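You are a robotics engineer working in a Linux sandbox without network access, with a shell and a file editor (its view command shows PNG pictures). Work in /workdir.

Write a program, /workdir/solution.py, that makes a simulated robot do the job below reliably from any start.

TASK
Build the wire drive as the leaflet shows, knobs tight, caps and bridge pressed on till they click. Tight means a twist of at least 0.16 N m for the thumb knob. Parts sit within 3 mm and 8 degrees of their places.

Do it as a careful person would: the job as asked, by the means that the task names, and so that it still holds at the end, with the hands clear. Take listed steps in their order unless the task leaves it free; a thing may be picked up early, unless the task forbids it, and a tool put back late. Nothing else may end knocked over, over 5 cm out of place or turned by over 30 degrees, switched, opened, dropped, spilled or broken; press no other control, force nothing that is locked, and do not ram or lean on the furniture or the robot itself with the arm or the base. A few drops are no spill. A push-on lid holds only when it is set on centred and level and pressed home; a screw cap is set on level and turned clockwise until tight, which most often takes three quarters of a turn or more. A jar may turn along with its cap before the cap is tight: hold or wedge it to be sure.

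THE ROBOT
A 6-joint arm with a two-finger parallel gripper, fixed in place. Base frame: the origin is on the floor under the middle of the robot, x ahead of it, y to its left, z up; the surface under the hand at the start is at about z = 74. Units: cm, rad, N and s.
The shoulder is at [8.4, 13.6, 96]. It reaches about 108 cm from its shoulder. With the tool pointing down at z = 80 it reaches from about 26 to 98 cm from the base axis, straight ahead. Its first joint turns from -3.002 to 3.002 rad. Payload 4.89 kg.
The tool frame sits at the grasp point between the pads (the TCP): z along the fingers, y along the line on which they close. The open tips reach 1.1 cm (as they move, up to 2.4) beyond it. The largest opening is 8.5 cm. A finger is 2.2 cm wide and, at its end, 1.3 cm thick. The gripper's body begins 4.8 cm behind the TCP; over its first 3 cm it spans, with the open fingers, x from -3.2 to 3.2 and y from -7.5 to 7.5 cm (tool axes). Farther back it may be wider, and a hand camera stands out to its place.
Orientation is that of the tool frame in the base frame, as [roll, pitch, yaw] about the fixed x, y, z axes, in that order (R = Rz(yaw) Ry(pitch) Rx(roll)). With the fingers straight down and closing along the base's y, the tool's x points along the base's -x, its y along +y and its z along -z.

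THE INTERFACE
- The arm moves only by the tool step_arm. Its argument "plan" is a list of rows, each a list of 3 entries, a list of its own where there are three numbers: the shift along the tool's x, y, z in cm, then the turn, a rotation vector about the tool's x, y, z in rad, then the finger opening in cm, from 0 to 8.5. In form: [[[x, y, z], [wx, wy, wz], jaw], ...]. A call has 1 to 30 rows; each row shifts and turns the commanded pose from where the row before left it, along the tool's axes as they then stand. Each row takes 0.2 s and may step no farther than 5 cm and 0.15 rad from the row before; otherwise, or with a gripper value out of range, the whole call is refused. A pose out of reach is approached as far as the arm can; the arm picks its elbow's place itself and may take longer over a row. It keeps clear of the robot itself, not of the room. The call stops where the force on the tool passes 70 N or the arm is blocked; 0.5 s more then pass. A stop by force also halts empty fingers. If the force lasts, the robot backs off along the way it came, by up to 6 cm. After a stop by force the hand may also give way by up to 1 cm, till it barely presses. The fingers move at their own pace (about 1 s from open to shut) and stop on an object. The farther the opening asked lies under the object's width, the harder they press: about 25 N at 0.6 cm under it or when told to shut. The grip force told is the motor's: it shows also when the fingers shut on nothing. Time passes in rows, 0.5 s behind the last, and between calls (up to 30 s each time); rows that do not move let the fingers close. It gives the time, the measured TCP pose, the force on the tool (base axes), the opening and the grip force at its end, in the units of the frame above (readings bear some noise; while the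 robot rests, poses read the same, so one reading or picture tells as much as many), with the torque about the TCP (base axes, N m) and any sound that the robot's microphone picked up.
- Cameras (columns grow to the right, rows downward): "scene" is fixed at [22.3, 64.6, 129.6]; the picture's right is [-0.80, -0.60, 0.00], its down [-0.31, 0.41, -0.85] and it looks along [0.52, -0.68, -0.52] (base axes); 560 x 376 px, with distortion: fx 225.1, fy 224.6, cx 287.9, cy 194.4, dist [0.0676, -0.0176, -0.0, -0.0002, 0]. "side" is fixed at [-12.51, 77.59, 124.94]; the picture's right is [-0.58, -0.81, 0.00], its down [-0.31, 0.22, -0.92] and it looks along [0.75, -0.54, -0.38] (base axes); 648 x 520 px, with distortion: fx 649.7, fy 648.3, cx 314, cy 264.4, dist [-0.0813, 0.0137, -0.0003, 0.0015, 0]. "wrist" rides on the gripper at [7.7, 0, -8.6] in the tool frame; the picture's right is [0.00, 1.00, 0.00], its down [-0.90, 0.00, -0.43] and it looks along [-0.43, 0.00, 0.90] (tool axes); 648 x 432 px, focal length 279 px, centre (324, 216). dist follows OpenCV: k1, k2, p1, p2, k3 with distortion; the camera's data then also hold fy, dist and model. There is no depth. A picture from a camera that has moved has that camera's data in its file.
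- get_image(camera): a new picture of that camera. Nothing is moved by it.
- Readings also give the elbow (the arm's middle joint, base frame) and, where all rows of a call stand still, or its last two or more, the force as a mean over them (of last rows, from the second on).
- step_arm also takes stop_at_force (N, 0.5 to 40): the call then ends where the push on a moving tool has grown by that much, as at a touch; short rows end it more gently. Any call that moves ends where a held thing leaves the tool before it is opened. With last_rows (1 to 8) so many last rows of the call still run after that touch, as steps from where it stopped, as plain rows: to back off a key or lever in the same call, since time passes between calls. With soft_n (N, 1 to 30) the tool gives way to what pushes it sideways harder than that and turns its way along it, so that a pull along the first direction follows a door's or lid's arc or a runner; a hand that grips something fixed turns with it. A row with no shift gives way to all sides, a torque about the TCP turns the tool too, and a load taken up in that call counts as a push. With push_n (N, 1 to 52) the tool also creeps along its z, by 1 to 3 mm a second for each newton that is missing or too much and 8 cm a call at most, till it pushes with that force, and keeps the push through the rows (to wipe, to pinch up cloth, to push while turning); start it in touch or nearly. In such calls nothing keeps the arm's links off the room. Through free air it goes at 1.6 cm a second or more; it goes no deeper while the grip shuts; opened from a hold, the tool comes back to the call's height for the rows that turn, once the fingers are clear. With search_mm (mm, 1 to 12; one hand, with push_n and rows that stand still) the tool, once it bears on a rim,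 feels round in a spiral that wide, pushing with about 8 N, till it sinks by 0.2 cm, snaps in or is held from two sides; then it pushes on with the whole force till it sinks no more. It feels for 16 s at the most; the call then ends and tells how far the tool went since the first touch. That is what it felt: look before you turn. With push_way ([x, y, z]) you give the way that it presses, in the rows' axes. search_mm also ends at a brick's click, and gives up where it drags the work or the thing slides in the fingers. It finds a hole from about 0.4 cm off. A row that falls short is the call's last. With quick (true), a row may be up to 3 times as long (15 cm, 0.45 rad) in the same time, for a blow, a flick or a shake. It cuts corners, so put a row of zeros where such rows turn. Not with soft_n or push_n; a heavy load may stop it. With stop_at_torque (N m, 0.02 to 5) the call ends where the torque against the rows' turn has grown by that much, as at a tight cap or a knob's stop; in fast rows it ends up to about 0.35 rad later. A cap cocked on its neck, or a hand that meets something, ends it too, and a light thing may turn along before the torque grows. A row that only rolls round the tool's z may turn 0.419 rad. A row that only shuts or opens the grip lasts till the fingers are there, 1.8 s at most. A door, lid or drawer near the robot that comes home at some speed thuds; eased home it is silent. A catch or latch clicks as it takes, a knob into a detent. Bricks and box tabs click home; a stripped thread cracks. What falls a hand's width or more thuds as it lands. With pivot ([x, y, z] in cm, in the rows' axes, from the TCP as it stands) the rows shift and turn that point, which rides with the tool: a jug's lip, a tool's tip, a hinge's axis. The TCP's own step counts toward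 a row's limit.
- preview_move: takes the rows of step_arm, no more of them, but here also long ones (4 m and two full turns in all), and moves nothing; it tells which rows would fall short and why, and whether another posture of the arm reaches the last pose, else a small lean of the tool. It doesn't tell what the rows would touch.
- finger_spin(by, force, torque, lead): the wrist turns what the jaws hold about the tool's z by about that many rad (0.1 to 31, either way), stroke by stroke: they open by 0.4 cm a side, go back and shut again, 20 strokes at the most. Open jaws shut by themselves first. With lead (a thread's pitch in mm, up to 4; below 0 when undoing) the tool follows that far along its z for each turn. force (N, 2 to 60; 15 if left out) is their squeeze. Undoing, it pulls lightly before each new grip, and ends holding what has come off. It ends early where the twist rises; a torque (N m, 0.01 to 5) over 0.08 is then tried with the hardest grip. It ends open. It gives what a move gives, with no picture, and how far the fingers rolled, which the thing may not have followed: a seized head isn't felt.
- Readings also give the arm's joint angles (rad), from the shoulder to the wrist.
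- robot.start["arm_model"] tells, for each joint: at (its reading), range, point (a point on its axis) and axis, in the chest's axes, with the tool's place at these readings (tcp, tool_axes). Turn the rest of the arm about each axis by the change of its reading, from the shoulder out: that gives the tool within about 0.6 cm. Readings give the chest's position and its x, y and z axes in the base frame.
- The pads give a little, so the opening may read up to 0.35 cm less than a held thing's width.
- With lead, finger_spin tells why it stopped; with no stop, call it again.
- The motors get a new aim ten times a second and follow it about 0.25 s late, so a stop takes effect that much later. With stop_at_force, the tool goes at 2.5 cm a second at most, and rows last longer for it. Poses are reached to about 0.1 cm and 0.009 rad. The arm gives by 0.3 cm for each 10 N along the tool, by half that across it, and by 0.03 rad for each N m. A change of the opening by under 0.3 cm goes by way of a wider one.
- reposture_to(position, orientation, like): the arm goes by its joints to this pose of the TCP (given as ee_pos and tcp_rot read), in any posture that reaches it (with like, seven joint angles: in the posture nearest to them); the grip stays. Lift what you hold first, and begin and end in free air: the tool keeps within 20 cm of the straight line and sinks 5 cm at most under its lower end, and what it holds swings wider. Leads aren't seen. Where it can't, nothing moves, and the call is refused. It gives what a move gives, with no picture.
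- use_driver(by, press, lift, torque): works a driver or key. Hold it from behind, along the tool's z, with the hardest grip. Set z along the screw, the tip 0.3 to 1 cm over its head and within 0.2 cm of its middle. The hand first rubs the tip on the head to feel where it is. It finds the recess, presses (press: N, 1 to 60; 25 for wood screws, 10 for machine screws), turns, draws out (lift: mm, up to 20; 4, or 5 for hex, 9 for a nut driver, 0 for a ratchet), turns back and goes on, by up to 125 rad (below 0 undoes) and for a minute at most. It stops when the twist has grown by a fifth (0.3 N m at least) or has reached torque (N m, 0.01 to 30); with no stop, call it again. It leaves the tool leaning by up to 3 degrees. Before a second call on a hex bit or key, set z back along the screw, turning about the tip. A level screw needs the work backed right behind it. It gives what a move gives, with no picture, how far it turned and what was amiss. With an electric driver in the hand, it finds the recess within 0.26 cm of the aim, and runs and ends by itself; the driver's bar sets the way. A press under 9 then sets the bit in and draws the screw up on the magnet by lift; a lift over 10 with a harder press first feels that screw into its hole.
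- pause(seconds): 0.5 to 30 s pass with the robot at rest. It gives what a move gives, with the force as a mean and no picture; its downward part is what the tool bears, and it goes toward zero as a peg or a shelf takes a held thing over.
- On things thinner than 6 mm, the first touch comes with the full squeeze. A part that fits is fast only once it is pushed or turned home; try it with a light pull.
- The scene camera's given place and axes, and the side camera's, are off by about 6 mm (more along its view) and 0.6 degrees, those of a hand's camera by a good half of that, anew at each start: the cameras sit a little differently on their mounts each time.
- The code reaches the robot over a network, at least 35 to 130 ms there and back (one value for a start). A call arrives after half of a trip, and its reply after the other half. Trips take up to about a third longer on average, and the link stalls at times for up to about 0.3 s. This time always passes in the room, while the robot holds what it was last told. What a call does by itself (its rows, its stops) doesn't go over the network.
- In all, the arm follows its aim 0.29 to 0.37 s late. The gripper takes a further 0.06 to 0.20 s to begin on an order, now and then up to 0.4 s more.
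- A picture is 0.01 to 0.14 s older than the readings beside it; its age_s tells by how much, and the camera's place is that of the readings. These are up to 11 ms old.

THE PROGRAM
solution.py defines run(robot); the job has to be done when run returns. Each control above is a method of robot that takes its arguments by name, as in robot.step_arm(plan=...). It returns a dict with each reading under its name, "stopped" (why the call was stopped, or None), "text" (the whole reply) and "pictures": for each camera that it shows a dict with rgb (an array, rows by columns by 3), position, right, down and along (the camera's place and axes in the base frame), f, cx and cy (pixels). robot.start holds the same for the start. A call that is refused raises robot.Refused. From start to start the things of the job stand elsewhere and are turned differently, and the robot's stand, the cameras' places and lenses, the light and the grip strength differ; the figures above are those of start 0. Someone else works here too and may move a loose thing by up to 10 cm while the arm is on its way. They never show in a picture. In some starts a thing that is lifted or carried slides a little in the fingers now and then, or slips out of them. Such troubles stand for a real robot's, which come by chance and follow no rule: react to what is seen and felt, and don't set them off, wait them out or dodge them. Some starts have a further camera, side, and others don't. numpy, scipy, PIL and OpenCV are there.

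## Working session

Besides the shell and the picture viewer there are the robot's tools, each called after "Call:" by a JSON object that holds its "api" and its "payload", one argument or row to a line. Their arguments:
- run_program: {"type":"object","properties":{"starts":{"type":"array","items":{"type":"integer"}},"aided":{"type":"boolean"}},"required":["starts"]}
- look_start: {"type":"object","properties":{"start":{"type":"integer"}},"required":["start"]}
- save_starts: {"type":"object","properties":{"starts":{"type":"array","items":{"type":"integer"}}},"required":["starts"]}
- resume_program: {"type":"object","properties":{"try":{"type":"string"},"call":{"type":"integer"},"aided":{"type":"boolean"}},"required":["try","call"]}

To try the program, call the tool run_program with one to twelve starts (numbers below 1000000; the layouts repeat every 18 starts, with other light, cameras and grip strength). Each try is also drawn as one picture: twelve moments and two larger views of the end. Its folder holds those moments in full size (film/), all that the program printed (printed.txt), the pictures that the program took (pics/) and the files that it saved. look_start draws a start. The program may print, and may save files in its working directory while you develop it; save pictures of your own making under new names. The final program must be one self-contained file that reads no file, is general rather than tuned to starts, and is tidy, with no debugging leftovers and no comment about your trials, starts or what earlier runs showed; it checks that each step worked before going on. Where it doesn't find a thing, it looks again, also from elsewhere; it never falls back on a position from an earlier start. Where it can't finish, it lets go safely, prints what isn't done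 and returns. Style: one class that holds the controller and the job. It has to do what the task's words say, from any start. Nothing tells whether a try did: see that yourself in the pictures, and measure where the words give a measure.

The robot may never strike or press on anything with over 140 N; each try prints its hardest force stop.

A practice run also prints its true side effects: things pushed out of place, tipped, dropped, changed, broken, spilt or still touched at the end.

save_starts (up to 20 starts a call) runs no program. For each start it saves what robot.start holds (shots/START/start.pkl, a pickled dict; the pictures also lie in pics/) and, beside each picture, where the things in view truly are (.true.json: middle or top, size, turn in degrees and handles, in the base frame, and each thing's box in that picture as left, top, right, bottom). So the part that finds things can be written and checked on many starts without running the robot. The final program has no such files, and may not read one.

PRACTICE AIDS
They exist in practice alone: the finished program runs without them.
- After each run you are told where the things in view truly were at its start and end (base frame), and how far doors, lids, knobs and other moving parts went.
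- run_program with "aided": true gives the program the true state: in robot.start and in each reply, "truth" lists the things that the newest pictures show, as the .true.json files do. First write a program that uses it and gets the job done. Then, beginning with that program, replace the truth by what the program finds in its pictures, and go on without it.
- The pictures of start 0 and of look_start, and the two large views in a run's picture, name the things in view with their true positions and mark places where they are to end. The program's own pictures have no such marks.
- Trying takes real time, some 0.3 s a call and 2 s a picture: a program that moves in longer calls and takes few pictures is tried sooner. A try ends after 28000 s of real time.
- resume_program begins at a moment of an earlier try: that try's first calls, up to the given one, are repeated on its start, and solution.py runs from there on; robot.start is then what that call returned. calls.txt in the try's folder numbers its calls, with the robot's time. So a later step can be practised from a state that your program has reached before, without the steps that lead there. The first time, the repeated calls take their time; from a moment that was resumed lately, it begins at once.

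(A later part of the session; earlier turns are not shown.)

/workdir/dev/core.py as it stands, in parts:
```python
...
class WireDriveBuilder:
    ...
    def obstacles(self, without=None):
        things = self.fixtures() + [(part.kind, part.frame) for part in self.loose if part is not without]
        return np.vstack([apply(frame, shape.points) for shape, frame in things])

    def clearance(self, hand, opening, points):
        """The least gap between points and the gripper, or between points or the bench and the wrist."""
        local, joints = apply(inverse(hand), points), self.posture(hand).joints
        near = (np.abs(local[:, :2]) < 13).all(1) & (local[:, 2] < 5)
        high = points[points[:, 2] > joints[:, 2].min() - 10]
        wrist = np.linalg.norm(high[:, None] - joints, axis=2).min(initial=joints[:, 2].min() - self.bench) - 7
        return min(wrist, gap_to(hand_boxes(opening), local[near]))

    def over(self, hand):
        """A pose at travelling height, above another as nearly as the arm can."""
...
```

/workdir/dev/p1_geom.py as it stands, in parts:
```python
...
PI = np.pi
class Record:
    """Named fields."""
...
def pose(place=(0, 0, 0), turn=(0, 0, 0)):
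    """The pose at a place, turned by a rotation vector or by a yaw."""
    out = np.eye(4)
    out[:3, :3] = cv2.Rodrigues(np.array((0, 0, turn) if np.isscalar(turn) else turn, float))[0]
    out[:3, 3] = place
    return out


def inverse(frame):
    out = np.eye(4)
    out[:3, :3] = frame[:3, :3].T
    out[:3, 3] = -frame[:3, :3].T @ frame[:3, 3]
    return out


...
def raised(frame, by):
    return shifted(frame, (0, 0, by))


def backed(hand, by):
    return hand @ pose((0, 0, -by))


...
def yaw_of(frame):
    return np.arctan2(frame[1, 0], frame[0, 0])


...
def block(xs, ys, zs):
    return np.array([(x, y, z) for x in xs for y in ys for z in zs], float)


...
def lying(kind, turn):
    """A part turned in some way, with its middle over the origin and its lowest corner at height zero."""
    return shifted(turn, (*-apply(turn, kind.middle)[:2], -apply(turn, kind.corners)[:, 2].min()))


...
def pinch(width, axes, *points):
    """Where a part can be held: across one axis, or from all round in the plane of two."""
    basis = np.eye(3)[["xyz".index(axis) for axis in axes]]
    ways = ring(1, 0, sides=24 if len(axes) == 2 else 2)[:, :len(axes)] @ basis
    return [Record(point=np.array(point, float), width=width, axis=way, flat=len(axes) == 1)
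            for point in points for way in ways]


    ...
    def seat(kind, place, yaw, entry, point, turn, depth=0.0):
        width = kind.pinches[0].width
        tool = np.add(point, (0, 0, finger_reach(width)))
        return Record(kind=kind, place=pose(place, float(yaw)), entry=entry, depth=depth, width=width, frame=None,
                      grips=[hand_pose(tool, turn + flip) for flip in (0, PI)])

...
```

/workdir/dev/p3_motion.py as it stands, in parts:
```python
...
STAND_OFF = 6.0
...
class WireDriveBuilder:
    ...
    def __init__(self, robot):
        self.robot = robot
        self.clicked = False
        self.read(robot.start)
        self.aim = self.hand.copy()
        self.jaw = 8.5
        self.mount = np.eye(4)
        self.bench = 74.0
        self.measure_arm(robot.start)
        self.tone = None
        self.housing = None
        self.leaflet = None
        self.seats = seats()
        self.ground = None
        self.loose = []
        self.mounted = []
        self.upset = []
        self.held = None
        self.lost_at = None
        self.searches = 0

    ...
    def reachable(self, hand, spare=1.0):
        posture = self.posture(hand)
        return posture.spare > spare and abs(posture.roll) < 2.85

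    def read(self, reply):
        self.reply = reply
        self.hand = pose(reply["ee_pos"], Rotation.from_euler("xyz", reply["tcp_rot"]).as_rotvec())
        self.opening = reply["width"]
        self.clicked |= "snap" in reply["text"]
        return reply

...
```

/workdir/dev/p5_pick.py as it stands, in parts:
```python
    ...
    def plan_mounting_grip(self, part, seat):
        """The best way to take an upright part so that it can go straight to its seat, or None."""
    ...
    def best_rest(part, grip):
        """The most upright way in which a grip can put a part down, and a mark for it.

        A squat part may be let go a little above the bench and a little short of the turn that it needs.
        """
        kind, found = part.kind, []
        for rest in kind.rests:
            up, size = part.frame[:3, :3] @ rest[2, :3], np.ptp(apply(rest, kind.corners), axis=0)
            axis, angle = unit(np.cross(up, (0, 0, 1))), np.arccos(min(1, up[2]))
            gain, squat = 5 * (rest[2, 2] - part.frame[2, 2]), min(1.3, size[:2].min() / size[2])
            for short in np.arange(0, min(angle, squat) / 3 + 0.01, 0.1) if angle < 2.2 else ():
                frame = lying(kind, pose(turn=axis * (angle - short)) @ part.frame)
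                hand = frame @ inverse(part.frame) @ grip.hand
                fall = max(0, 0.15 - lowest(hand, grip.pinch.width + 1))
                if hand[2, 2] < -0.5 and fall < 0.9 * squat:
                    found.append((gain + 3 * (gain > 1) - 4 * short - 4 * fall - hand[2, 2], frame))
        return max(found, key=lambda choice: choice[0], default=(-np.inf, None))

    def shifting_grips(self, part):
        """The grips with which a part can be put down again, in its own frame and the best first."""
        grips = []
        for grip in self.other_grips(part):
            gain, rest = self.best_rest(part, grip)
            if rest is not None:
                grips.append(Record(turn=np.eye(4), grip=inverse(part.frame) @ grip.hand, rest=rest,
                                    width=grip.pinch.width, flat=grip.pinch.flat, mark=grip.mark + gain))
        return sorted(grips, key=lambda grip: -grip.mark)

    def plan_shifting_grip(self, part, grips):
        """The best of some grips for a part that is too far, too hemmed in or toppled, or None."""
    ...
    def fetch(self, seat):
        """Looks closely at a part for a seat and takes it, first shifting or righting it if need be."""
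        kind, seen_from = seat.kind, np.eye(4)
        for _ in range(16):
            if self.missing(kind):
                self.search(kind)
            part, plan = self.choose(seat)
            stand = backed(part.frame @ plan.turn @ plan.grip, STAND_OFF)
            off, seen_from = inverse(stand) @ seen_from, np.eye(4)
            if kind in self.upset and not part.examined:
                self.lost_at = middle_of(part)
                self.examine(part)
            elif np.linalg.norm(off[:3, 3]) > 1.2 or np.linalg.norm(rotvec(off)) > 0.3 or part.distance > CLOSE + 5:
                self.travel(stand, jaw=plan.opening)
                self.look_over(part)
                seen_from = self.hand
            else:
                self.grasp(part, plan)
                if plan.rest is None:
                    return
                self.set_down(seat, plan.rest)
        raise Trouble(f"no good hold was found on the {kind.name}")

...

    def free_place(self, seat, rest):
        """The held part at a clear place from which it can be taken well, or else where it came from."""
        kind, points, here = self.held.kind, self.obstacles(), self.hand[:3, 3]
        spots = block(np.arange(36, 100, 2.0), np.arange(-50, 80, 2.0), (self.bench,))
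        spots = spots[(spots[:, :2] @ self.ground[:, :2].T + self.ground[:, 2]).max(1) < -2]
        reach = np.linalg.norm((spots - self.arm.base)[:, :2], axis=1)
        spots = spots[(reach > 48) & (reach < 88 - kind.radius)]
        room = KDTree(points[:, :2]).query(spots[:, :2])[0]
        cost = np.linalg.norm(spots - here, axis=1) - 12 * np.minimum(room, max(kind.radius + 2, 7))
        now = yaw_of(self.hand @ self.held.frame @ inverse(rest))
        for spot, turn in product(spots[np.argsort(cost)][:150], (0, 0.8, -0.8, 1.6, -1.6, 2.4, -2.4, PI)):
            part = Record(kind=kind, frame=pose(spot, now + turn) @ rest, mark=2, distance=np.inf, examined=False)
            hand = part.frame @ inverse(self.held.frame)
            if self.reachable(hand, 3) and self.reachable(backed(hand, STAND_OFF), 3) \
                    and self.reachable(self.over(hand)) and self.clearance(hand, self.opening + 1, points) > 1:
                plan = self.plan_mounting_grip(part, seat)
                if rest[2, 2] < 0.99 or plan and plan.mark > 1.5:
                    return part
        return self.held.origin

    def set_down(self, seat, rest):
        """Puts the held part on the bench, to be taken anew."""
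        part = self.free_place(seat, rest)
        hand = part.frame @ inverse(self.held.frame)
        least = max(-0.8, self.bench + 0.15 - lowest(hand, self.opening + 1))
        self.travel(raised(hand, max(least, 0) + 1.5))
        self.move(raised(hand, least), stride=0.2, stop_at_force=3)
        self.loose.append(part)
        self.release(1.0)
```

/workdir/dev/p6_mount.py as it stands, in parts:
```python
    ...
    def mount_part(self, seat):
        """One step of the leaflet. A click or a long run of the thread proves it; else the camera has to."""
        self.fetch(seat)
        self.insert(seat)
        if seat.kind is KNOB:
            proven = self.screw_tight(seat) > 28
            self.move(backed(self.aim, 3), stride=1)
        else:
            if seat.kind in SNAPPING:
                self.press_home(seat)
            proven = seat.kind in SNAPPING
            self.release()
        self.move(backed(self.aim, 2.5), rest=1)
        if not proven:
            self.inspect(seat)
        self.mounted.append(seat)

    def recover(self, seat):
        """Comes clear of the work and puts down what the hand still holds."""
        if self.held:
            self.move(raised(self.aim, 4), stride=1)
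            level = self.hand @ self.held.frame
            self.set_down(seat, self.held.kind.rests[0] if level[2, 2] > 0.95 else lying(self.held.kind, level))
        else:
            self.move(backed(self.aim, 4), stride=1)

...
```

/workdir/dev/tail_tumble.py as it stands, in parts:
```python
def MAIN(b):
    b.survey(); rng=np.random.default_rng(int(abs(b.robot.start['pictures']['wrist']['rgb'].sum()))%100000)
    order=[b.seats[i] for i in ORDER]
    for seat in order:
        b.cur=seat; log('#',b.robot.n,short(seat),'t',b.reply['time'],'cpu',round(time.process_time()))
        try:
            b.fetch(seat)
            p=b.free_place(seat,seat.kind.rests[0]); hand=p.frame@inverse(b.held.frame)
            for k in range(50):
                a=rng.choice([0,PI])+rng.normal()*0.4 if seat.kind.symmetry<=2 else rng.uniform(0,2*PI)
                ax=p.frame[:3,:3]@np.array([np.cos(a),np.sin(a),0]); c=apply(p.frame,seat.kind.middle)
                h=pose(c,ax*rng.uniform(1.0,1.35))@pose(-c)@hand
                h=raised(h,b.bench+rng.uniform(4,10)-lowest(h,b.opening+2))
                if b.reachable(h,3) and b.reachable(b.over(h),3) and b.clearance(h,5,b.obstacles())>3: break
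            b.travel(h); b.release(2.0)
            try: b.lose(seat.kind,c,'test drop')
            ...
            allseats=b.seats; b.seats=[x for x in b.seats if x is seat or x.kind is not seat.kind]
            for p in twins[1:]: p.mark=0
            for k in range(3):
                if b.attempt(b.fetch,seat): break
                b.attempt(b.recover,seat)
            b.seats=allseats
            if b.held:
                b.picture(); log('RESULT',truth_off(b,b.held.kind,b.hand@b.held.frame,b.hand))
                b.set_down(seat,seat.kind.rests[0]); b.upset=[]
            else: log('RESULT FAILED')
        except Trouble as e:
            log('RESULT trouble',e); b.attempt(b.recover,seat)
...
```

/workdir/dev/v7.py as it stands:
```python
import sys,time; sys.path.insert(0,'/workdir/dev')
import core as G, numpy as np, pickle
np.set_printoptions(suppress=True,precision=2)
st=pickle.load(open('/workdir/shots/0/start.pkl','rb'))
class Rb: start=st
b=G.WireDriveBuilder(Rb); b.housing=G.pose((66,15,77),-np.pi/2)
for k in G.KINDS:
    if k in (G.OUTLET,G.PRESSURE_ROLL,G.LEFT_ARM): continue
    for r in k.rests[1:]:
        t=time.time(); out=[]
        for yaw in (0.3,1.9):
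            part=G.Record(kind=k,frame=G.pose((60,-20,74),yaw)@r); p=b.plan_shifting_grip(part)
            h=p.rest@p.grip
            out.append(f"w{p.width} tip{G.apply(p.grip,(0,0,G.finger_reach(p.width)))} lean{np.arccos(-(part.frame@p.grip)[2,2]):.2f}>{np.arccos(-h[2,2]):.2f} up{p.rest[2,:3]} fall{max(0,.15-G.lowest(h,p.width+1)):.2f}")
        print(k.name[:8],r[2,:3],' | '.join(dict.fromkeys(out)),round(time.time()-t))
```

```bash
cd /workdir/dev; python - <<'E'
s=open('p5_pick.py').read()
def rep(a,b):
    global s
    assert s.count(a)==1,(s.count(a),a); s=s.replace(a,b)
rep('''        """The most upright way in which a grip can put a part down, and a mark for it.

        A squat part may be let go a little above the bench and a little short of the turn that it needs.
        """''','''        """The most upright rest to which a grip can bring a part, or None.

        A squat part may be let go a little above the bench and at a slant, short of the turn that it needs.
        """''')
rep('''                frame = lying(kind, pose(turn=axis * (angle - short)) @ part.frame)
                hand = frame @ inverse(part.frame) @ grip.hand
''','''                slanted = lying(kind, pose(turn=axis * (angle - short)) @ part.frame)
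                hand = slanted @ inverse(part.frame) @ grip.hand
''')
rep('''                    found.append((gain + 3 * (gain > 1) - 4 * short - 4 * fall - hand[2, 2], frame))
        return max(found, key=lambda choice: choice[0], default=(-np.inf, None))
''','''                    found.append(Record(rest=lying(kind, pose(turn=axis * angle) @ part.frame), slanted=slanted,
                                        mark=gain + 3 * (gain > 1) - 4 * short - 4 * fall - hand[2, 2]))
        return max(found, key=lambda choice: choice.mark, default=None)
''')
rep('''            gain, rest = self.best_rest(part, grip)
            if rest is not None:
                grips.append(Record(turn=np.eye(4), grip=inverse(part.frame) @ grip.hand, rest=rest,
                                    width=grip.pinch.width, flat=grip.pinch.flat, mark=grip.mark + gain))
''','''            plan = self.best_rest(part, grip)
            if plan:
                plan.turn, plan.grip = np.eye(4), inverse(part.frame) @ grip.hand
                plan.width, plan.flat = grip.pinch.width, grip.pinch.flat
                plan.mark += grip.mark - 0.7 * sum(np.abs(plan.grip - used).max() < 0.5 for used in self.used_grips)
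                grips.append(plan)
''')
rep('''        """The grips with which a part can be put down again, in its own frame and the best first."""''',
'''        """The grips with which a part can be put down again, the best first. One that was used before counts less."""''')
rep('''                self.set_down(seat, plan.rest)
''','''                self.used_grips.append(plan.grip)
                self.set_down(seat, plan.rest, plan.slanted)
''')
a=s.index('    def free_place('); b=s.index('        least = max(-0.8')
s=s[:a]+'''    def free_spots(self, kind, points):
        """Spots of the bench between the things on it and well within reach, the clearest and nearest first."""
        spots = block(np.arange(36, 100, 2.0), np.arange(-50, 80, 2.0), (self.bench,))
        spots = spots[(spots[:, :2] @ self.ground[:, :2].T + self.ground[:, 2]).max(1) < -2]
        reach = np.linalg.norm((spots - self.arm.base)[:, :2], axis=1)
        spots = spots[(reach > 48) & (reach < 88 - kind.radius)]
        room = KDTree(points[:, :2]).query(spots[:, :2])[0]
        cost = np.linalg.norm(spots - self.hand[:3, 3], axis=1) - 12 * np.minimum(room, max(kind.radius + 2, 7))
        return spots[np.argsort(cost)][:150]

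    def free_place(self, seat, rest, slanted):
        """The held part where it can next be taken well, or else where it came from, and the hand that puts it there."""
        kind, points, upright = self.held.kind, self.obstacles(), rest[2, 2] > 0.99
        grips = [] if upright else self.shifting_grips(Record(kind=kind, frame=raised(rest, self.bench)))
        righting = [grip for grip in grips if grip.rest[2, 2] > rest[2, 2] + 0.2][:12]
        now = yaw_of(self.hand @ self.held.frame @ inverse(slanted))
        for spot, turn in product(self.free_spots(kind, points), (0, 0.8, -0.8, 1.6, -1.6, 2.4, -2.4, PI)):
            part = Record(kind=kind, frame=pose(spot, now + turn) @ rest, mark=2, distance=np.inf, examined=False)
            hand = pose(spot, now + turn) @ slanted @ inverse(self.held.frame)
            if self.reachable(hand, 3) and self.reachable(backed(hand, STAND_OFF), 3) \\
                    and self.reachable(self.over(hand)) and self.clearance(hand, self.opening + 1, points) > 1:
                plan = self.plan_mounting_grip(part, seat) or self.plan_shifting_grip(part, righting)
                if plan and plan.mark > 1.5 or not (upright or righting):
                    return part, hand
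        return self.held.origin, self.held.origin.frame @ inverse(self.held.frame)

    def set_down(self, seat, rest, slanted):
        """Puts the held part on the bench, to be taken anew."""
        part, hand = self.free_place(seat, rest, slanted)
'''+s[b:]
open('p5_pick.py','w').write(s)
s=open('p6_mount.py').read()
rep('''            self.set_down(seat, self.held.kind.rests[0] if level[2, 2] > 0.95 else lying(self.held.kind, level))
''','''            rest = self.held.kind.rests[0] if level[2, 2] > 0.95 else lying(self.held.kind, level)
            self.set_down(seat, rest, rest)
''')
rep('''        self.mounted.append(seat)
''','''        self.mounted.append(seat)
        self.used_grips = []
''')
open('p6_mount.py','w').write(s)
s=open('p3_motion.py').read()
rep('''        self.upset = []
''','''        self.upset = []
        self.used_grips = []
''')
open('p3_motion.py','w').write(s)
s=open('tail_tumble.py').read()
rep("p=b.free_place(seat,seat.kind.rests[0]); hand=p.frame@inverse(b.held.frame)","p,hand=b.free_place(seat,seat.kind.rests[0],seat.kind.rests[0])")
rep("b.set_down(seat,seat.kind.rests[0]); b.upset=[]","b.set_down(seat,seat.kind.rests[0],seat.kind.rests[0]); b.upset=[]; b.used_grips=[]")
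open('tail_tumble.py','w').write(s)
s=open('v7.py').read()
rep("p=b.plan_shifting_grip(part)","p=b.plan_shifting_grip(part,b.shifting_grips(part))")
rep("h=p.rest@p.grip","h=p.slanted@p.grip"); rep("up{p.rest[2,:3]}","up{p.slanted[2,:3]}"); rep("for yaw in (0.3,1.9)","for yaw in (0.3,1.9,3.4)")
open('v7.py','w').write(s)
E
bash mk.sh tail_log.py; python v7.py
```

```text
inlet gu [ 0. -1.  0.] w2.4 tip[-0.   -0.48  1.81] lean0.64>0.93 up[-0. -0.  1.] fall0.00 | w2.4 tip[-0.   -0.48  1.81] lean0.64>0.93 up[0. 0. 1.] fall0.00 | w2.4 tip[ 0.   -0.55  1.84] lean0.80>0.77 up[0. 0. 1.] fall0.00 4
inlet gu [0. 1. 0.] w2.4 tip[0.   0.55 1.84] lean0.80>0.77 up[0. 0. 1.] fall0.00 | w2.4 tip[-0.    0.55  1.84] lean0.80>0.77 up[-0. -0.  1.] fall0.00 | w2.4 tip[-0.    0.48  1.81] lean0.64>0.93 up[-0. -0.  1.] fall0.00 4
inlet gu [-0.  0. -1.] w2.4 tip[-0.    0.34  1.18] lean0.64>0.93 up[0. 1. 0.] fall0.04 | w2.4 tip[0.   0.34 1.18] lean0.64>0.93 up[0. 1. 0.] fall0.04 | w2.4 tip[ 0.   -0.34  1.18] lean0.64>0.93 up[ 0. -1.  0.] fall0.04 10
middle g [ 0. -1.  0.] w1.6 tip[-0.   -0.48  1.81] lean0.64>0.93 up[-0. -0.  1.] fall0.00 | w1.6 tip[-0.   -0.48  1.81] lean0.64>0.93 up[0. 0. 1.] fall0.00 | w1.6 tip[ 0.   -0.55  1.84] lean0.80>0.77 up[0. 0. 1.] fall0.00 4
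middle g [0. 1. 0.] w1.6 tip[0.   0.55 1.84] lean0.80>0.77 up[0. 0. 1.] fall0.00 | w1.6 tip[-0.    0.55  1.84] lean0.80>0.77 up[-0. -0.  1.] fall0.00 | w1.6 tip[-0.    0.48  1.81] lean0.64>0.93 up[-0. -0.  1.] fall0.00 4
middle g [-0.  0. -1.] w1.6 tip[-0.   -0.33  1.07] lean0.80>0.77 up[-0. -1.  0.] fall0.00 | w1.6 tip[ 0.   -0.33  1.07] lean0.80>0.77 up[-0. -1.  0.] fall0.00 | w1.6 tip[-0.   -0.33  1.07] lean0.80>0.77 up[ 0. -1.  0.] fall0.00 8
drive ro [-1.  0.  0.] w3.94 tip[0.92 0.   0.87] lean0.80>0.77 up[-0.  0.  1.] fall0.00 | w3.94 tip[ 0.99 -0.    0.92] lean0.64>0.93 up[ 0. -0.  1.] fall0.01 3
thumb kn [-0.  0. -1.] w2.48 tip[ 0.61 -0.    0.89] lean0.96>0.59 up[-1.   -0.   -0.02] fall0.05 | w2.48 tip[ 0.61 -0.    0.89] lean0.96>0.59 up[-1.    0.   -0.02] fall0.05 5
thumb kn [-0.98  0.    0.18] w2.48 tip[ 0.31 -0.    1.17] lean0.64>0.75 up[ 0. -0.  1.] fall0.00 | w2.48 tip[ 0.48 -0.    1.13] lean0.48>0.91 up[0. 0. 1.] fall0.00 3
right re [ 0. -1.  0.] w0.98 tip[ 3.2  -0.08  1.72] lean0.64>0.93 up[-0. -0.  1.] fall0.00 | w0.98 tip[ 3.2  -0.08  1.72] lean0.64>0.93 up[0. 0. 1.] fall0.00 | w0.98 tip[ 3.2  -0.16  1.63] lean0.80>0.77 up[0. 0. 1.] fall0.00 11
right re [0. 1. 0.] w1.9 tip[7.3  0.2  1.71] lean0.96>0.61 up[0. 0. 1.] fall0.00 | w1.9 tip[7.3  0.2  1.71] lean0.96>0.61 up[-0. -0.  1.] fall0.00 | w1.9 tip[ 7.3  -0.4   2.12] lean0.64>0.93 up[-0. -0.  1.] fall0.00 8
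right re [ 0.27 -0.49 -0.83] w2.8 tip[ 4.56 -0.3   1.26] lean0.51>0.51 up[ 0.27 -0.49 -0.83] fall0.00 6
green br [0. 1. 0.] w4.2 tip[0.   0.32 0.42] lean0.96>0.51 up[-0.   0.1  1. ] fall0.00 | w4.2 tip[-0.    0.32  0.42] lean0.96>0.51 up[0.  0.1 1. ] fall0.00 | w4.2 tip[-0.   -0.13  0.76] lean0.48>0.89 up[0.   0.2  0.98] fall0.01 4
green br [ 0. -1.  0.] w4.2 tip[-0.    0.13  0.76] lean0.48>0.89 up[ 0.   -0.2   0.98] fall0.01 | w4.2 tip[0.   0.13 0.76] lean0.48>0.89 up[-0.   -0.2   0.98] fall0.01 | w4.2 tip[ 0.   -0.32  0.42] lean0.96>0.51 up[-0.  -0.1  1. ] fall0.00 3
green br [-0.  0. -1.] w1.6 tip[1.02 0.   0.64] lean0.80>0.77 up[-1.  0.  0.] fall0.00 | w1.6 tip[-1.02  0.    0.64] lean0.80>0.77 up[ 1. -0.  0.] fall0.00 | w1.6 tip[-1.02  0.    0.64] lean0.80>0.77 up[1. 0. 0.] fall0.00 4
green br [1. 0. 0.] w1.6 tip[-1.15 -0.    1.03] lean0.64>0.93 up[ 0. -0.  1.] fall0.00 | w1.6 tip[-1.15  0.    1.03] lean0.64>0.93 up[-0.  0.  1.] fall0.00 | w1.6 tip[ 0.96 -0.    0.35] lean0.64>0.73 up[ 0.2  -0.    0.98] fall0.00 7
green br [-1.  0.  0.] w1.6 tip[-0.96  0.    0.35] lean0.64>0.73 up[-0.2   0.    0.98] fall0.00 | w1.6 tip[-0.45  0.    1.03] lean0.64>0.93 up[ 0. -0.  1.] fall0.00 7
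yellow c [-0.  0. -1.] w1.88 tip[ 0.73 -0.    0.13] lean0.96>0.41 up[-0.98  0.   -0.2 ] fall0.13 | w1.88 tip[0.73 0.   0.13] lean0.96>0.41 up[-0.98  0.   -0.2 ] fall0.13 3
yellow c [-1.  0.  0.] w1.88 tip[ 0.13 -0.    0.58] lean0.48>0.69 up[-0.39 -0.    0.92] fall0.00 | w1.88 tip[ 0.52 -0.    1.07] lean0.16>1.01 up[-0.39 -0.    0.92] fall0.00 2
tensione [ 0.04  0.   -1.  ] w1.66 tip[0.35 0.61 0.21] lean0.80>0.36 up[-0.   -0.71 -0.71] fall0.00 | w1.66 tip[ 0.35 -0.61  0.21] lean0.80>0.36 up[-0.    0.71 -0.71] fall0.00 16
tensione [ 0.01 -1.    0.  ] w0.55 tip[5.5  0.14 0.85] lean0.26>0.42 up[-0.02 -0.77  0.63] fall0.00 3
tensione [ 0.01  1.   -0.  ] w0.55 tip[ 5.5  -0.14  0.85] lean0.26>0.42 up[-0.02  0.77  0.63] fall0.00 3
tensione [-0.    0.71 -0.71] w0.55 tip[ 5.5  -0.26  1.04] lean0.26>0.32 up[ 0.    0.98 -0.2 ] fall0.02 6
tensione [-0.   -0.71 -0.71] w0.55 tip[5.5  0.26 1.04] lean0.26>0.32 up[ 0.   -0.98 -0.2 ] fall0.02 7
tensione [-0.03  0.71  0.71] w0.55 tip[ 5.51 -0.22  0.5 ] lean0.26>0.32 up[-0.01  0.2   0.98] fall0.10 7
tensione [-0.03 -0.71  0.71] w0.55 tip[5.51 0.22 0.5 ] lean0.26>0.32 up[-0.01 -0.2   0.98] fall0.10 9
```

Call:
{"api": "run_program", "payload": {
  "starts": [45,47,48,49,50,51,52,53],
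  "aided": true
}}

```text
start 45: the program ran to its end; ended at 1159 s after 432 calls; force stops 0; side effects: none; picture: runs/016_start45/film.png
truly, at the start (base frame, cm): inlet guide middle [74.8, 39.6, 75.3], turned 59.0 degrees; middle guide middle [78.5, -5.2, 75.3], turned -155.0 degrees; outlet guide middle [56.2, 9.8, 75.3], turned -165.0 degrees; drive roll middle [80.6, 6.5, 74.6], turned 179.0 degrees; left red arm middle [80.6, 58.5, 75.7], turned 37.0 degrees; pressure roll middle [80.9, 28.1, 74.6], turned -90.0 degrees; tensioner middle [55.7, 55.0, 74.9], turned -120.0 degrees; drive roll middle [89.0, -19.4, 74.6], turned 109.0 degrees; right red arm middle [59.7, -9.3, 75.7], turned 133.0 degrees; pressure roll middle [69.0, -19.5, 74.6], turned 9.0 degrees; tensioner middle [51.7, -31.1, 74.9], turned -133.0 degrees; thumb knob middle [65.0, 41.8, 75.0], turned -21.0 degrees; yellow cap middle [54.6, 35.5, 74.6], turned -6.0 degrees; thumb knob middle [67.5, -28.3, 75.0], turned 134.0 degrees; yellow cap middle [75.3, 1.5, 74.6], turned 177.0 degrees; green bridge middle [74.5, 20.4, 74.8], turned -61.0 degrees
truly, at the end (base frame, cm): inlet guide middle [66.7, 24.9, 78.3], turned -90.0 degrees; middle guide middle [66.7, 15.0, 78.3], turned -90.0 degrees; outlet guide middle [66.7, 5.1, 78.3], turned 90.0 degrees; drive roll middle [64.6, 19.5, 78.6], turned -150.0 degrees; left red arm middle [69.3, 20.0, 78.7], turned -90.0 degrees; pressure roll middle [68.8, 19.6, 78.6], turned -141.0 degrees; tensioner middle [69.3, 23.6, 79.6], turned -90.0 degrees; drive roll middle [64.7, 10.5, 78.6], turned 151.0 degrees; right red arm middle [69.2, 10.0, 78.7], turned -91.0 degrees; pressure roll middle [68.7, 10.5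, 78.6], turned 13.0 degrees; tensioner middle [69.3, 6.4, 79.6], turned -90.0 degrees; thumb knob middle [64.7, 19.5, 80.2], turned -134.0 degrees; yellow cap middle [68.7, 10.5, 79.9], turned -106.0 degrees; thumb knob middle [64.7, 10.5, 80.2], turned 173.0 degrees; yellow cap middle [68.8, 19.5, 79.9], turned -169.0 degrees; green bridge middle [69.5, 15.0, 79.7], turned -90.0 degrees
the yellow cap was not between the fingers
The wire drive is built.

start 47: the program ran to its end; ended at 1384 s after 523 calls; force stops 0; side effects: none; picture: runs/016_start47/film.png
truly, at the start (base frame, cm): inlet guide middle [82.2, 35.0, 75.3], turned 88.0 degrees; middle guide middle [74.1, -6.9, 75.3], turned 113.0 degrees; outlet guide middle [76.2, -24.3, 75.3], turned 116.0 degrees; drive roll middle [65.8, 43.5, 74.6], turned -171.0 degrees; left red arm middle [45.5, 24.7, 75.7], turned 150.0 degrees; pressure roll middle [71.6, 44.5, 74.6], turned 88.0 degrees; tensioner middle [54.1, 37.6, 74.9], turned 120.0 degrees; drive roll middle [74.8, 21.0, 74.6], turned -27.0 degrees; right red arm middle [48.9, 2.3, 75.7], turned -51.0 degrees; pressure roll middle [85.3, -25.0, 74.6], turned 78.0 degrees; tensioner middle [60.4, -19.8, 74.9], turned 106.0 degrees; thumb knob middle [74.0, 71.0, 75.0], turned 89.0 degrees; yellow cap middle [70.6, 55.0, 74.6], turned 103.0 degrees; thumb knob middle [82.2, -2.1, 75.0], turned 25.0 degrees; yellow cap middle [80.8, 4.8, 74.6], turned 56.0 degrees; green bridge middle [53.9, 46.9, 74.8], turned 165.0 degrees
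truly, at the end (base frame, cm): inlet guide middle [66.7, 24.9, 78.3], turned -90.0 degrees; middle guide middle [66.7, 15.0, 78.3], turned 90.0 degrees; outlet guide middle [66.7, 5.1, 78.3], turned 90.0 degrees; drive roll middle [64.6, 19.5, 78.6], turned 92.0 degrees; left red arm middle [69.2, 20.0, 78.7], turned -89.0 degrees; pressure roll middle [71.6, 44.5, 74.6], turned 88.0 degrees; tensioner middle [54.1, 37.6, 74.9], turned 120.0 degrees; drive roll middle [64.7, 10.5, 78.6], turned -91.0 degrees; right red arm middle [48.9, 2.3, 75.7], turned -51.0 degrees; pressure roll middle [85.3, -25.0, 74.6], turned 78.0 degrees; tensioner middle [60.4, -19.8, 74.9], turned 106.0 degrees; thumb knob middle [64.7, 10.5, 80.2], turned -87.0 degrees; yellow cap middle [70.6, 55.0, 74.6], turned 103.0 degrees; thumb knob middle [64.7, 19.5, 80.2], turned -49.0 degrees; yellow cap middle [80.8, 4.8, 74.6], turned 56.0 degrees; green bridge middle [53.9, 46.9, 74.8], turned 165.0 degrees
the thumb knob was not between the fingers
the left red arm did not go onto its seat
the right red arm was not found
the right red arm was not found
the right red arm was not found
the right red arm was not found
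the right red arm was not found
the right red arm was not found
Not mounted: right red arm, green bridge, pressure roll, pressure roll, yellow cap, yellow cap, tensioner, tensioner

start 48: the program ran to its end; ended at 1563 s after 527 calls; force stops 0; side effects: none; picture: runs/016_start48/film.png
truly, at the start (base frame, cm): inlet guide middle [92.2, 27.9, 75.3], turned 78.0 degrees; middle guide middle [85.3, -29.8, 75.3], turned 107.0 degrees; outlet guide middle [74.8, -11.6, 75.3], turned -117.0 degrees; drive roll middle [68.0, 18.0, 74.6], turned 17.0 degrees; left red arm middle [61.3, 21.7, 75.7], turned -86.0 degrees; pressure roll middle [94.4, 57.1, 74.6], turned 5.0 degrees; tensioner middle [58.6, 53.7, 74.9], turned -136.0 degrees; drive roll middle [64.5, -15.2, 74.6], turned 81.0 degrees; right red arm middle [89.2, 3.2, 75.7], turned 117.0 degrees; pressure roll middle [65.9, -25.9, 74.6], turned 59.0 degrees; tensioner middle [75.7, -27.9, 74.9], turned -40.0 degrees; thumb knob middle [85.5, 26.8, 75.0], turned -179.0 degrees; yellow cap middle [94.1, 43.6, 74.6], turned 108.0 degrees; thumb knob middle [87.6, -17.8, 75.0], turned -180.0 degrees; yellow cap middle [86.3, -8.6, 74.6], turned -12.0 degrees; green bridge middle [84.3, 42.7, 74.8], turned -73.0 degrees
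truly, at the end (base frame, cm): inlet guide middle [76.7, 24.9, 78.3], turned -90.0 degrees; middle guide middle [76.7, 15.0, 78.3], turned 90.0 degrees; outlet guide middle [76.7, 5.1, 78.3], turned 90.0 degrees; drive roll middle [74.7, 19.5, 78.6], turned 89.0 degrees; left red arm middle [79.2, 20.0, 78.7], turned -90.0 degrees; pressure roll middle [94.4, 57.1, 74.6], turned 5.0 degrees; tensioner middle [58.6, 53.7, 74.9], turned -136.0 degrees; drive roll middle [74.7, 10.5, 78.6], turned 94.0 degrees; right red arm middle [94.6, 6.1, 75.3], turned 79.0 degrees; pressure roll middle [65.9, -25.9, 74.6], turned 59.0 degrees; tensioner middle [75.7, -27.9, 74.9], turned -40.0 degrees; thumb knob middle [74.7, 19.5, 80.2], turned 145.0 degrees; yellow cap middle [94.1, 43.6, 74.6], turned 108.0 degrees; thumb knob middle [74.7, 10.5, 80.2], turned -153.0 degrees; yellow cap middle [86.3, -8.6, 74.6], turned -12.0 degrees; green bridge middle [84.3, 42.7, 74.8], turned -73.0 degrees
the outlet guide slipped out of the fingers
the right red arm slipped out of the fingers
the right red arm was not found
the right red arm was not found
the right red arm was not found
the right red arm was not found
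the right red arm was not found
Not mounted: right red arm, green bridge, pressure roll, pressure roll, yellow cap, yellow cap, tensioner, tensioner

start 49: the program ran to its end; ended at 1043 s after 382 calls; force stops 0; side effects: none; picture: runs/016_start49/film.png
truly, at the start (base frame, cm): inlet guide middle [45.3, 28.0, 75.3], turned 65.0 degrees; middle guide middle [57.0, 5.1, 75.3], turned 51.0 degrees; outlet guide middle [45.4, 1.4, 75.3], turned 118.0 degrees; drive roll middle [72.3, 34.8, 74.6], turned -111.0 degrees; left red arm middle [63.2, 50.3, 75.7], turned -39.0 degrees; pressure roll middle [67.2, 60.3, 74.6], turned -143.0 degrees; tensioner middle [66.8, 73.4, 74.9], turned 98.0 degrees; drive roll middle [66.0, -20.8, 74.6], turned 74.0 degrees; right red arm middle [90.8, 6.1, 75.7], turned 16.0 degrees; pressure roll middle [78.5, -15.4, 74.6], turned -25.0 degrees; tensioner middle [45.6, -15.5, 74.9], turned 160.0 degrees; thumb knob middle [77.6, 60.3, 75.0], turned -11.0 degrees; yellow cap middle [55.0, 40.0, 74.6], turned 97.0 degrees; thumb knob middle [51.0, 11.3, 75.0], turned 89.0 degrees; yellow cap middle [60.9, -2.0, 74.6], turned -131.0 degrees; green bridge middle [48.4, 55.2, 74.8], turned 54.0 degrees
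truly, at the end (base frame, cm): inlet guide middle [61.7, 34.9, 78.3], turned -90.0 degrees; middle guide middle [61.7, 25.0, 78.3], turned 90.0 degrees; outlet guide middle [61.7, 15.1, 78.3], turned 90.0 degrees; drive roll middle [59.7, 29.5, 78.6], turned -150.0 degrees; left red arm middle [64.2, 30.0, 78.7], turned -90.0 degrees; pressure roll middle [63.7, 29.5, 78.6], turned 146.0 degrees; tensioner middle [64.3, 16.3, 79.6], turned -90.0 degrees; drive roll middle [59.7, 20.5, 78.6], turned 91.0 degrees; right red arm middle [64.3, 20.0, 78.7], turned -90.0 degrees; pressure roll middle [63.8, 20.5, 78.6], turned -25.0 degrees; tensioner middle [64.3, 33.7, 79.6], turned -90.0 degrees; thumb knob middle [59.7, 20.5, 80.2], turned -15.0 degrees; yellow cap middle [63.8, 29.5, 79.9], turned 67.0 degrees; thumb knob middle [59.7, 29.5, 80.2], turned 4.0 degrees; yellow cap middle [63.8, 20.5, 79.9], turned 179.0 degrees; green bridge middle [64.5, 25.0, 79.7], turned -90.0 degrees
The wire drive is built.

start 50: the program ran to its end; ended at 1150 s after 437 calls; force stops 0; side effects: none; picture: runs/016_start50/film.png
truly, at the start (base frame, cm): inlet guide middle [59.5, 42.2, 75.3], turned 99.0 degrees; middle guide middle [76.1, -16.8, 75.3], turned 29.0 degrees; outlet guide middle [54.5, -34.5, 75.3], turned 23.0 degrees; drive roll middle [48.7, 51.2, 74.6], turned -139.0 degrees; left red arm middle [73.0, 25.0, 75.7], turned -171.0 degrees; pressure roll middle [53.1, 20.3, 74.6], turned -45.0 degrees; tensioner middle [66.4, 57.6, 74.9], turned -10.0 degrees; drive roll middle [46.2, -15.7, 74.6], turned -167.0 degrees; right red arm middle [55.3, -21.3, 75.7], turned 114.0 degrees; pressure roll middle [73.2, -30.7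, 74.6], turned -110.0 degrees; tensioner middle [52.6, 5.1, 74.9], turned -12.0 degrees; thumb knob middle [42.9, 28.9, 75.0], turned -36.0 degrees; yellow cap middle [67.6, 33.3, 74.6], turned -37.0 degrees; thumb knob middle [62.8, -13.9, 75.0], turned 1.0 degrees; yellow cap middle [74.8, 6.2, 74.6], turned 141.0 degrees; green bridge middle [87.7, 45.7, 74.8], turned 64.0 degrees
truly, at the end (base frame, cm): inlet guide middle [61.7, 24.9, 78.3], turned -92.0 degrees; middle guide middle [61.7, 15.0, 78.3], turned 90.0 degrees; outlet guide middle [61.7, 5.1, 78.3], turned 90.0 degrees; drive roll middle [59.6, 10.5, 78.6], turned -150.0 degrees; left red arm middle [64.1, 20.0, 78.7], turned -90.0 degrees; pressure roll middle [63.7, 19.5, 78.6], turned -94.0 degrees; tensioner middle [64.3, 6.4, 79.6], turned -90.0 degrees; drive roll middle [59.6, 19.5, 78.6], turned -150.0 degrees; right red arm middle [64.2, 10.0, 78.7], turned -90.0 degrees; pressure roll middle [63.7, 10.5, 78.6], turned -94.0 degrees; tensioner middle [64.3, 23.5, 79.6], turned -90.0 degrees; thumb knob middle [59.7, 10.5, 80.2], turned -61.0 degrees; yellow cap middle [63.7, 10.5, 79.9], turned -87.0 degrees; thumb knob middle [59.7, 19.5, 80.2], turned -72.0 degrees; yellow cap middle [63.7, 19.5, 79.9], turned -159.0 degrees; green bridge middle [64.5, 15.0, 79.7], turned 90.0 degrees
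the left red arm did not go onto its seat
the right red arm was not between the fingers
The wire drive is built.

start 51: the program ran to its end; ended at 1104 s after 422 calls; force stops 0; side effects: none; picture: runs/016_start51/film.png
truly, at the start (base frame, cm): inlet guide middle [84.7, 30.2, 75.3], turned -70.0 degrees; middle guide middle [78.4, 3.8, 75.3], turned -42.0 degrees; outlet guide middle [78.7, -13.9, 75.3], turned 11.0 degrees; drive roll middle [70.5, 58.1, 74.6], turned -79.0 degrees; left red arm middle [88.3, 41.7, 75.7], turned 107.0 degrees; pressure roll middle [79.7, 40.7, 74.6], turned -175.0 degrees; tensioner middle [59.7, 40.0, 74.9], turned 154.0 degrees; drive roll middle [86.4, -2.0, 74.6], turned -108.0 degrees; right red arm middle [51.9, 9.6, 75.7], turned -129.0 degrees; pressure roll middle [63.4, 15.9, 74.6], turned 110.0 degrees; tensioner middle [67.1, -19.0, 74.9], turned -89.0 degrees; thumb knob middle [62.8, 65.7, 75.0], turned 142.0 degrees; yellow cap middle [67.4, 73.0, 74.6], turned -16.0 degrees; thumb knob middle [51.4, -4.9, 75.0], turned 22.0 degrees; yellow cap middle [78.9, 10.4, 74.6], turned 99.0 degrees; green bridge middle [81.0, 65.0, 74.8], turned 100.0 degrees
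truly, at the end (base frame, cm): inlet guide middle [71.7, 34.9, 78.3], turned -90.0 degrees; middle guide middle [71.7, 25.0, 78.3], turned -90.0 degrees; outlet guide middle [71.7, 15.1, 78.3], turned 90.0 degrees; drive roll middle [69.7, 20.5, 78.6], turned -90.0 degrees; left red arm middle [74.2, 30.0, 78.7], turned -90.0 degrees; pressure roll middle [73.8, 20.5, 78.6], turned -172.0 degrees; tensioner middle [74.3, 33.6, 79.6], turned -90.0 degrees; drive roll middle [69.7, 29.5, 78.6], turned -90.0 degrees; right red arm middle [74.2, 20.0, 78.7], turned -90.0 degrees; pressure roll middle [73.7, 29.5, 78.6], turned 68.0 degrees; tensioner middle [74.3, 16.4, 79.6], turned -90.0 degrees; thumb knob middle [69.7, 20.5, 80.2], turned -50.0 degrees; yellow cap middle [73.8, 20.5, 79.9], turned 5.0 degrees; thumb knob middle [69.7, 29.5, 80.2], turned -44.0 degrees; yellow cap middle [73.7, 29.5, 79.9], turned 68.0 degrees; green bridge middle [74.5, 25.0, 79.7], turned 90.0 degrees
the thumb knob was not between the fingers
The wire drive is built.

start 52: the program ran to its end; ended at 1463 s after 546 calls; force stops 0; side effects: none; picture: runs/016_start52/film.png
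truly, at the start (base frame, cm): inlet guide middle [54.6, 69.3, 75.3], turned 68.0 degrees; middle guide middle [67.1, 1.2, 75.3], turned -94.0 degrees; outlet guide middle [36.8, 1.9, 75.3], turned 44.0 degrees; drive roll middle [65.0, 43.1, 74.6], turned 99.0 degrees; left red arm middle [68.3, 51.6, 75.7], turned 2.0 degrees; pressure roll middle [47.4, 30.6, 74.6], turned -175.0 degrees; tensioner middle [60.7, 58.2, 74.9], turned 105.0 degrees; drive roll middle [66.8, -11.6, 74.6], turned 137.0 degrees; right red arm middle [52.2, -25.0, 75.7], turned 102.0 degrees; pressure roll middle [57.6, -6.2, 74.6], turned -27.0 degrees; tensioner middle [75.0, -21.7, 74.9], turned -180.0 degrees; thumb knob middle [70.0, 64.3, 75.0], turned 117.0 degrees; yellow cap middle [56.3, 50.7, 74.6], turned 154.0 degrees; thumb knob middle [54.3, -16.8, 75.0], turned 88.0 degrees; yellow cap middle [55.9, 1.3, 74.6], turned 74.0 degrees; green bridge middle [78.8, 56.7, 74.8], turned 142.0 degrees
truly, at the end (base frame, cm): inlet guide middle [56.7, 34.9, 78.3], turned -91.0 degrees; middle guide middle [56.7, 25.0, 78.3], turned -90.0 degrees; outlet guide middle [56.7, 15.1, 78.3], turned 91.0 degrees; drive roll middle [54.6, 29.5, 78.6], turned 88.0 degrees; left red arm middle [59.2, 30.0, 78.7], turned -90.0 degrees; pressure roll middle [58.7, 29.6, 78.6], turned 136.0 degrees; tensioner middle [59.3, 16.4, 79.6], turned -90.0 degrees; drive roll middle [54.6, 20.5, 78.6], turned 150.0 degrees; right red arm middle [59.3, 20.0, 78.7], turned -90.0 degrees; pressure roll middle [58.8, 20.4, 78.6], turned -26.0 degrees; tensioner middle [59.3, 33.6, 79.6], turned -89.0 degrees; thumb knob middle [54.7, 29.5, 80.2], turned -5.0 degrees; yellow cap middle [58.8,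 20.5, 79.9], turned 54.0 degrees; thumb knob middle [54.7, 20.5, 80.2], turned 64.0 degrees; yellow cap middle [58.8, 29.5, 79.9], turned 144.0 degrees; green bridge middle [59.5, 25.0, 79.7], turned 90.0 degrees
the right red arm is not down on its seat
the right red arm is not down on its seat
the tensioner slipped out of the fingers
The wire drive is built.

start 53: the program ran to its end; ended at 1046 s after 400 calls; force stops 0; side effects: none; picture: runs/016_start53/film.png
truly, at the start (base frame, cm): inlet guide middle [56.4, 19.5, 75.3], turned -36.0 degrees; middle guide middle [85.8, 19.3, 75.3], turned -7.0 degrees; outlet guide middle [64.3, -6.7, 75.3], turned 147.0 degrees; drive roll middle [82.5, 27.5, 74.6], turned -101.0 degrees; left red arm middle [86.6, 42.9, 75.7], turned 26.0 degrees; pressure roll middle [75.6, 32.5, 74.6], turned -72.0 degrees; tensioner middle [78.9, 61.4, 74.9], turned -66.0 degrees; drive roll middle [62.0, -34.7, 74.6], turned -48.0 degrees; right red arm middle [80.2, -9.4, 75.7], turned -94.0 degrees; pressure roll middle [93.0, -17.6, 74.6], turned -177.0 degrees; tensioner middle [78.4, -24.2, 74.9], turned -120.0 degrees; thumb knob middle [74.4, 48.3, 75.0], turned -143.0 degrees; yellow cap middle [74.6, 71.9, 74.6], turned 175.0 degrees; thumb knob middle [79.3, 5.7, 75.0], turned 125.0 degrees; yellow cap middle [77.2, -36.6, 74.6], turned -86.0 degrees; green bridge middle [59.8, 44.6, 74.8], turned 101.0 degrees
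truly, at the end (base frame, cm): inlet guide middle [71.7, 24.9, 78.3], turned -90.0 degrees; middle guide middle [71.7, 15.0, 78.3], turned -90.0 degrees; outlet guide middle [71.7, 5.1, 78.3], turned 90.0 degrees; drive roll middle [69.6, 19.5, 78.6], turned -144.0 degrees; left red arm middle [74.3, 20.0, 78.7], turned -91.0 degrees; pressure roll middle [73.8, 19.5, 78.6], turned -6.0 degrees; tensioner middle [74.3, 6.5, 79.6], turned -90.0 degrees; drive roll middle [69.7, 10.5, 78.6], turned 30.0 degrees; right red arm middle [74.2, 10.0, 78.7], turned -90.0 degrees; pressure roll middle [73.7, 10.5, 78.6], turned -177.0 degrees; tensioner middle [74.3, 23.5, 79.6], turned -90.0 degrees; thumb knob middle [69.6, 10.5, 80.2], turned -168.0 degrees; yellow cap middle [73.8, 10.5, 79.9], turned -155.0 degrees; thumb knob middle [69.7, 19.5, 80.2], turned 108.0 degrees; yellow cap middle [73.8, 19.5, 79.9], turned 4.0 degrees; green bridge middle [74.5, 15.0, 79.7], turned 90.0 degrees
The wire drive is built.
```

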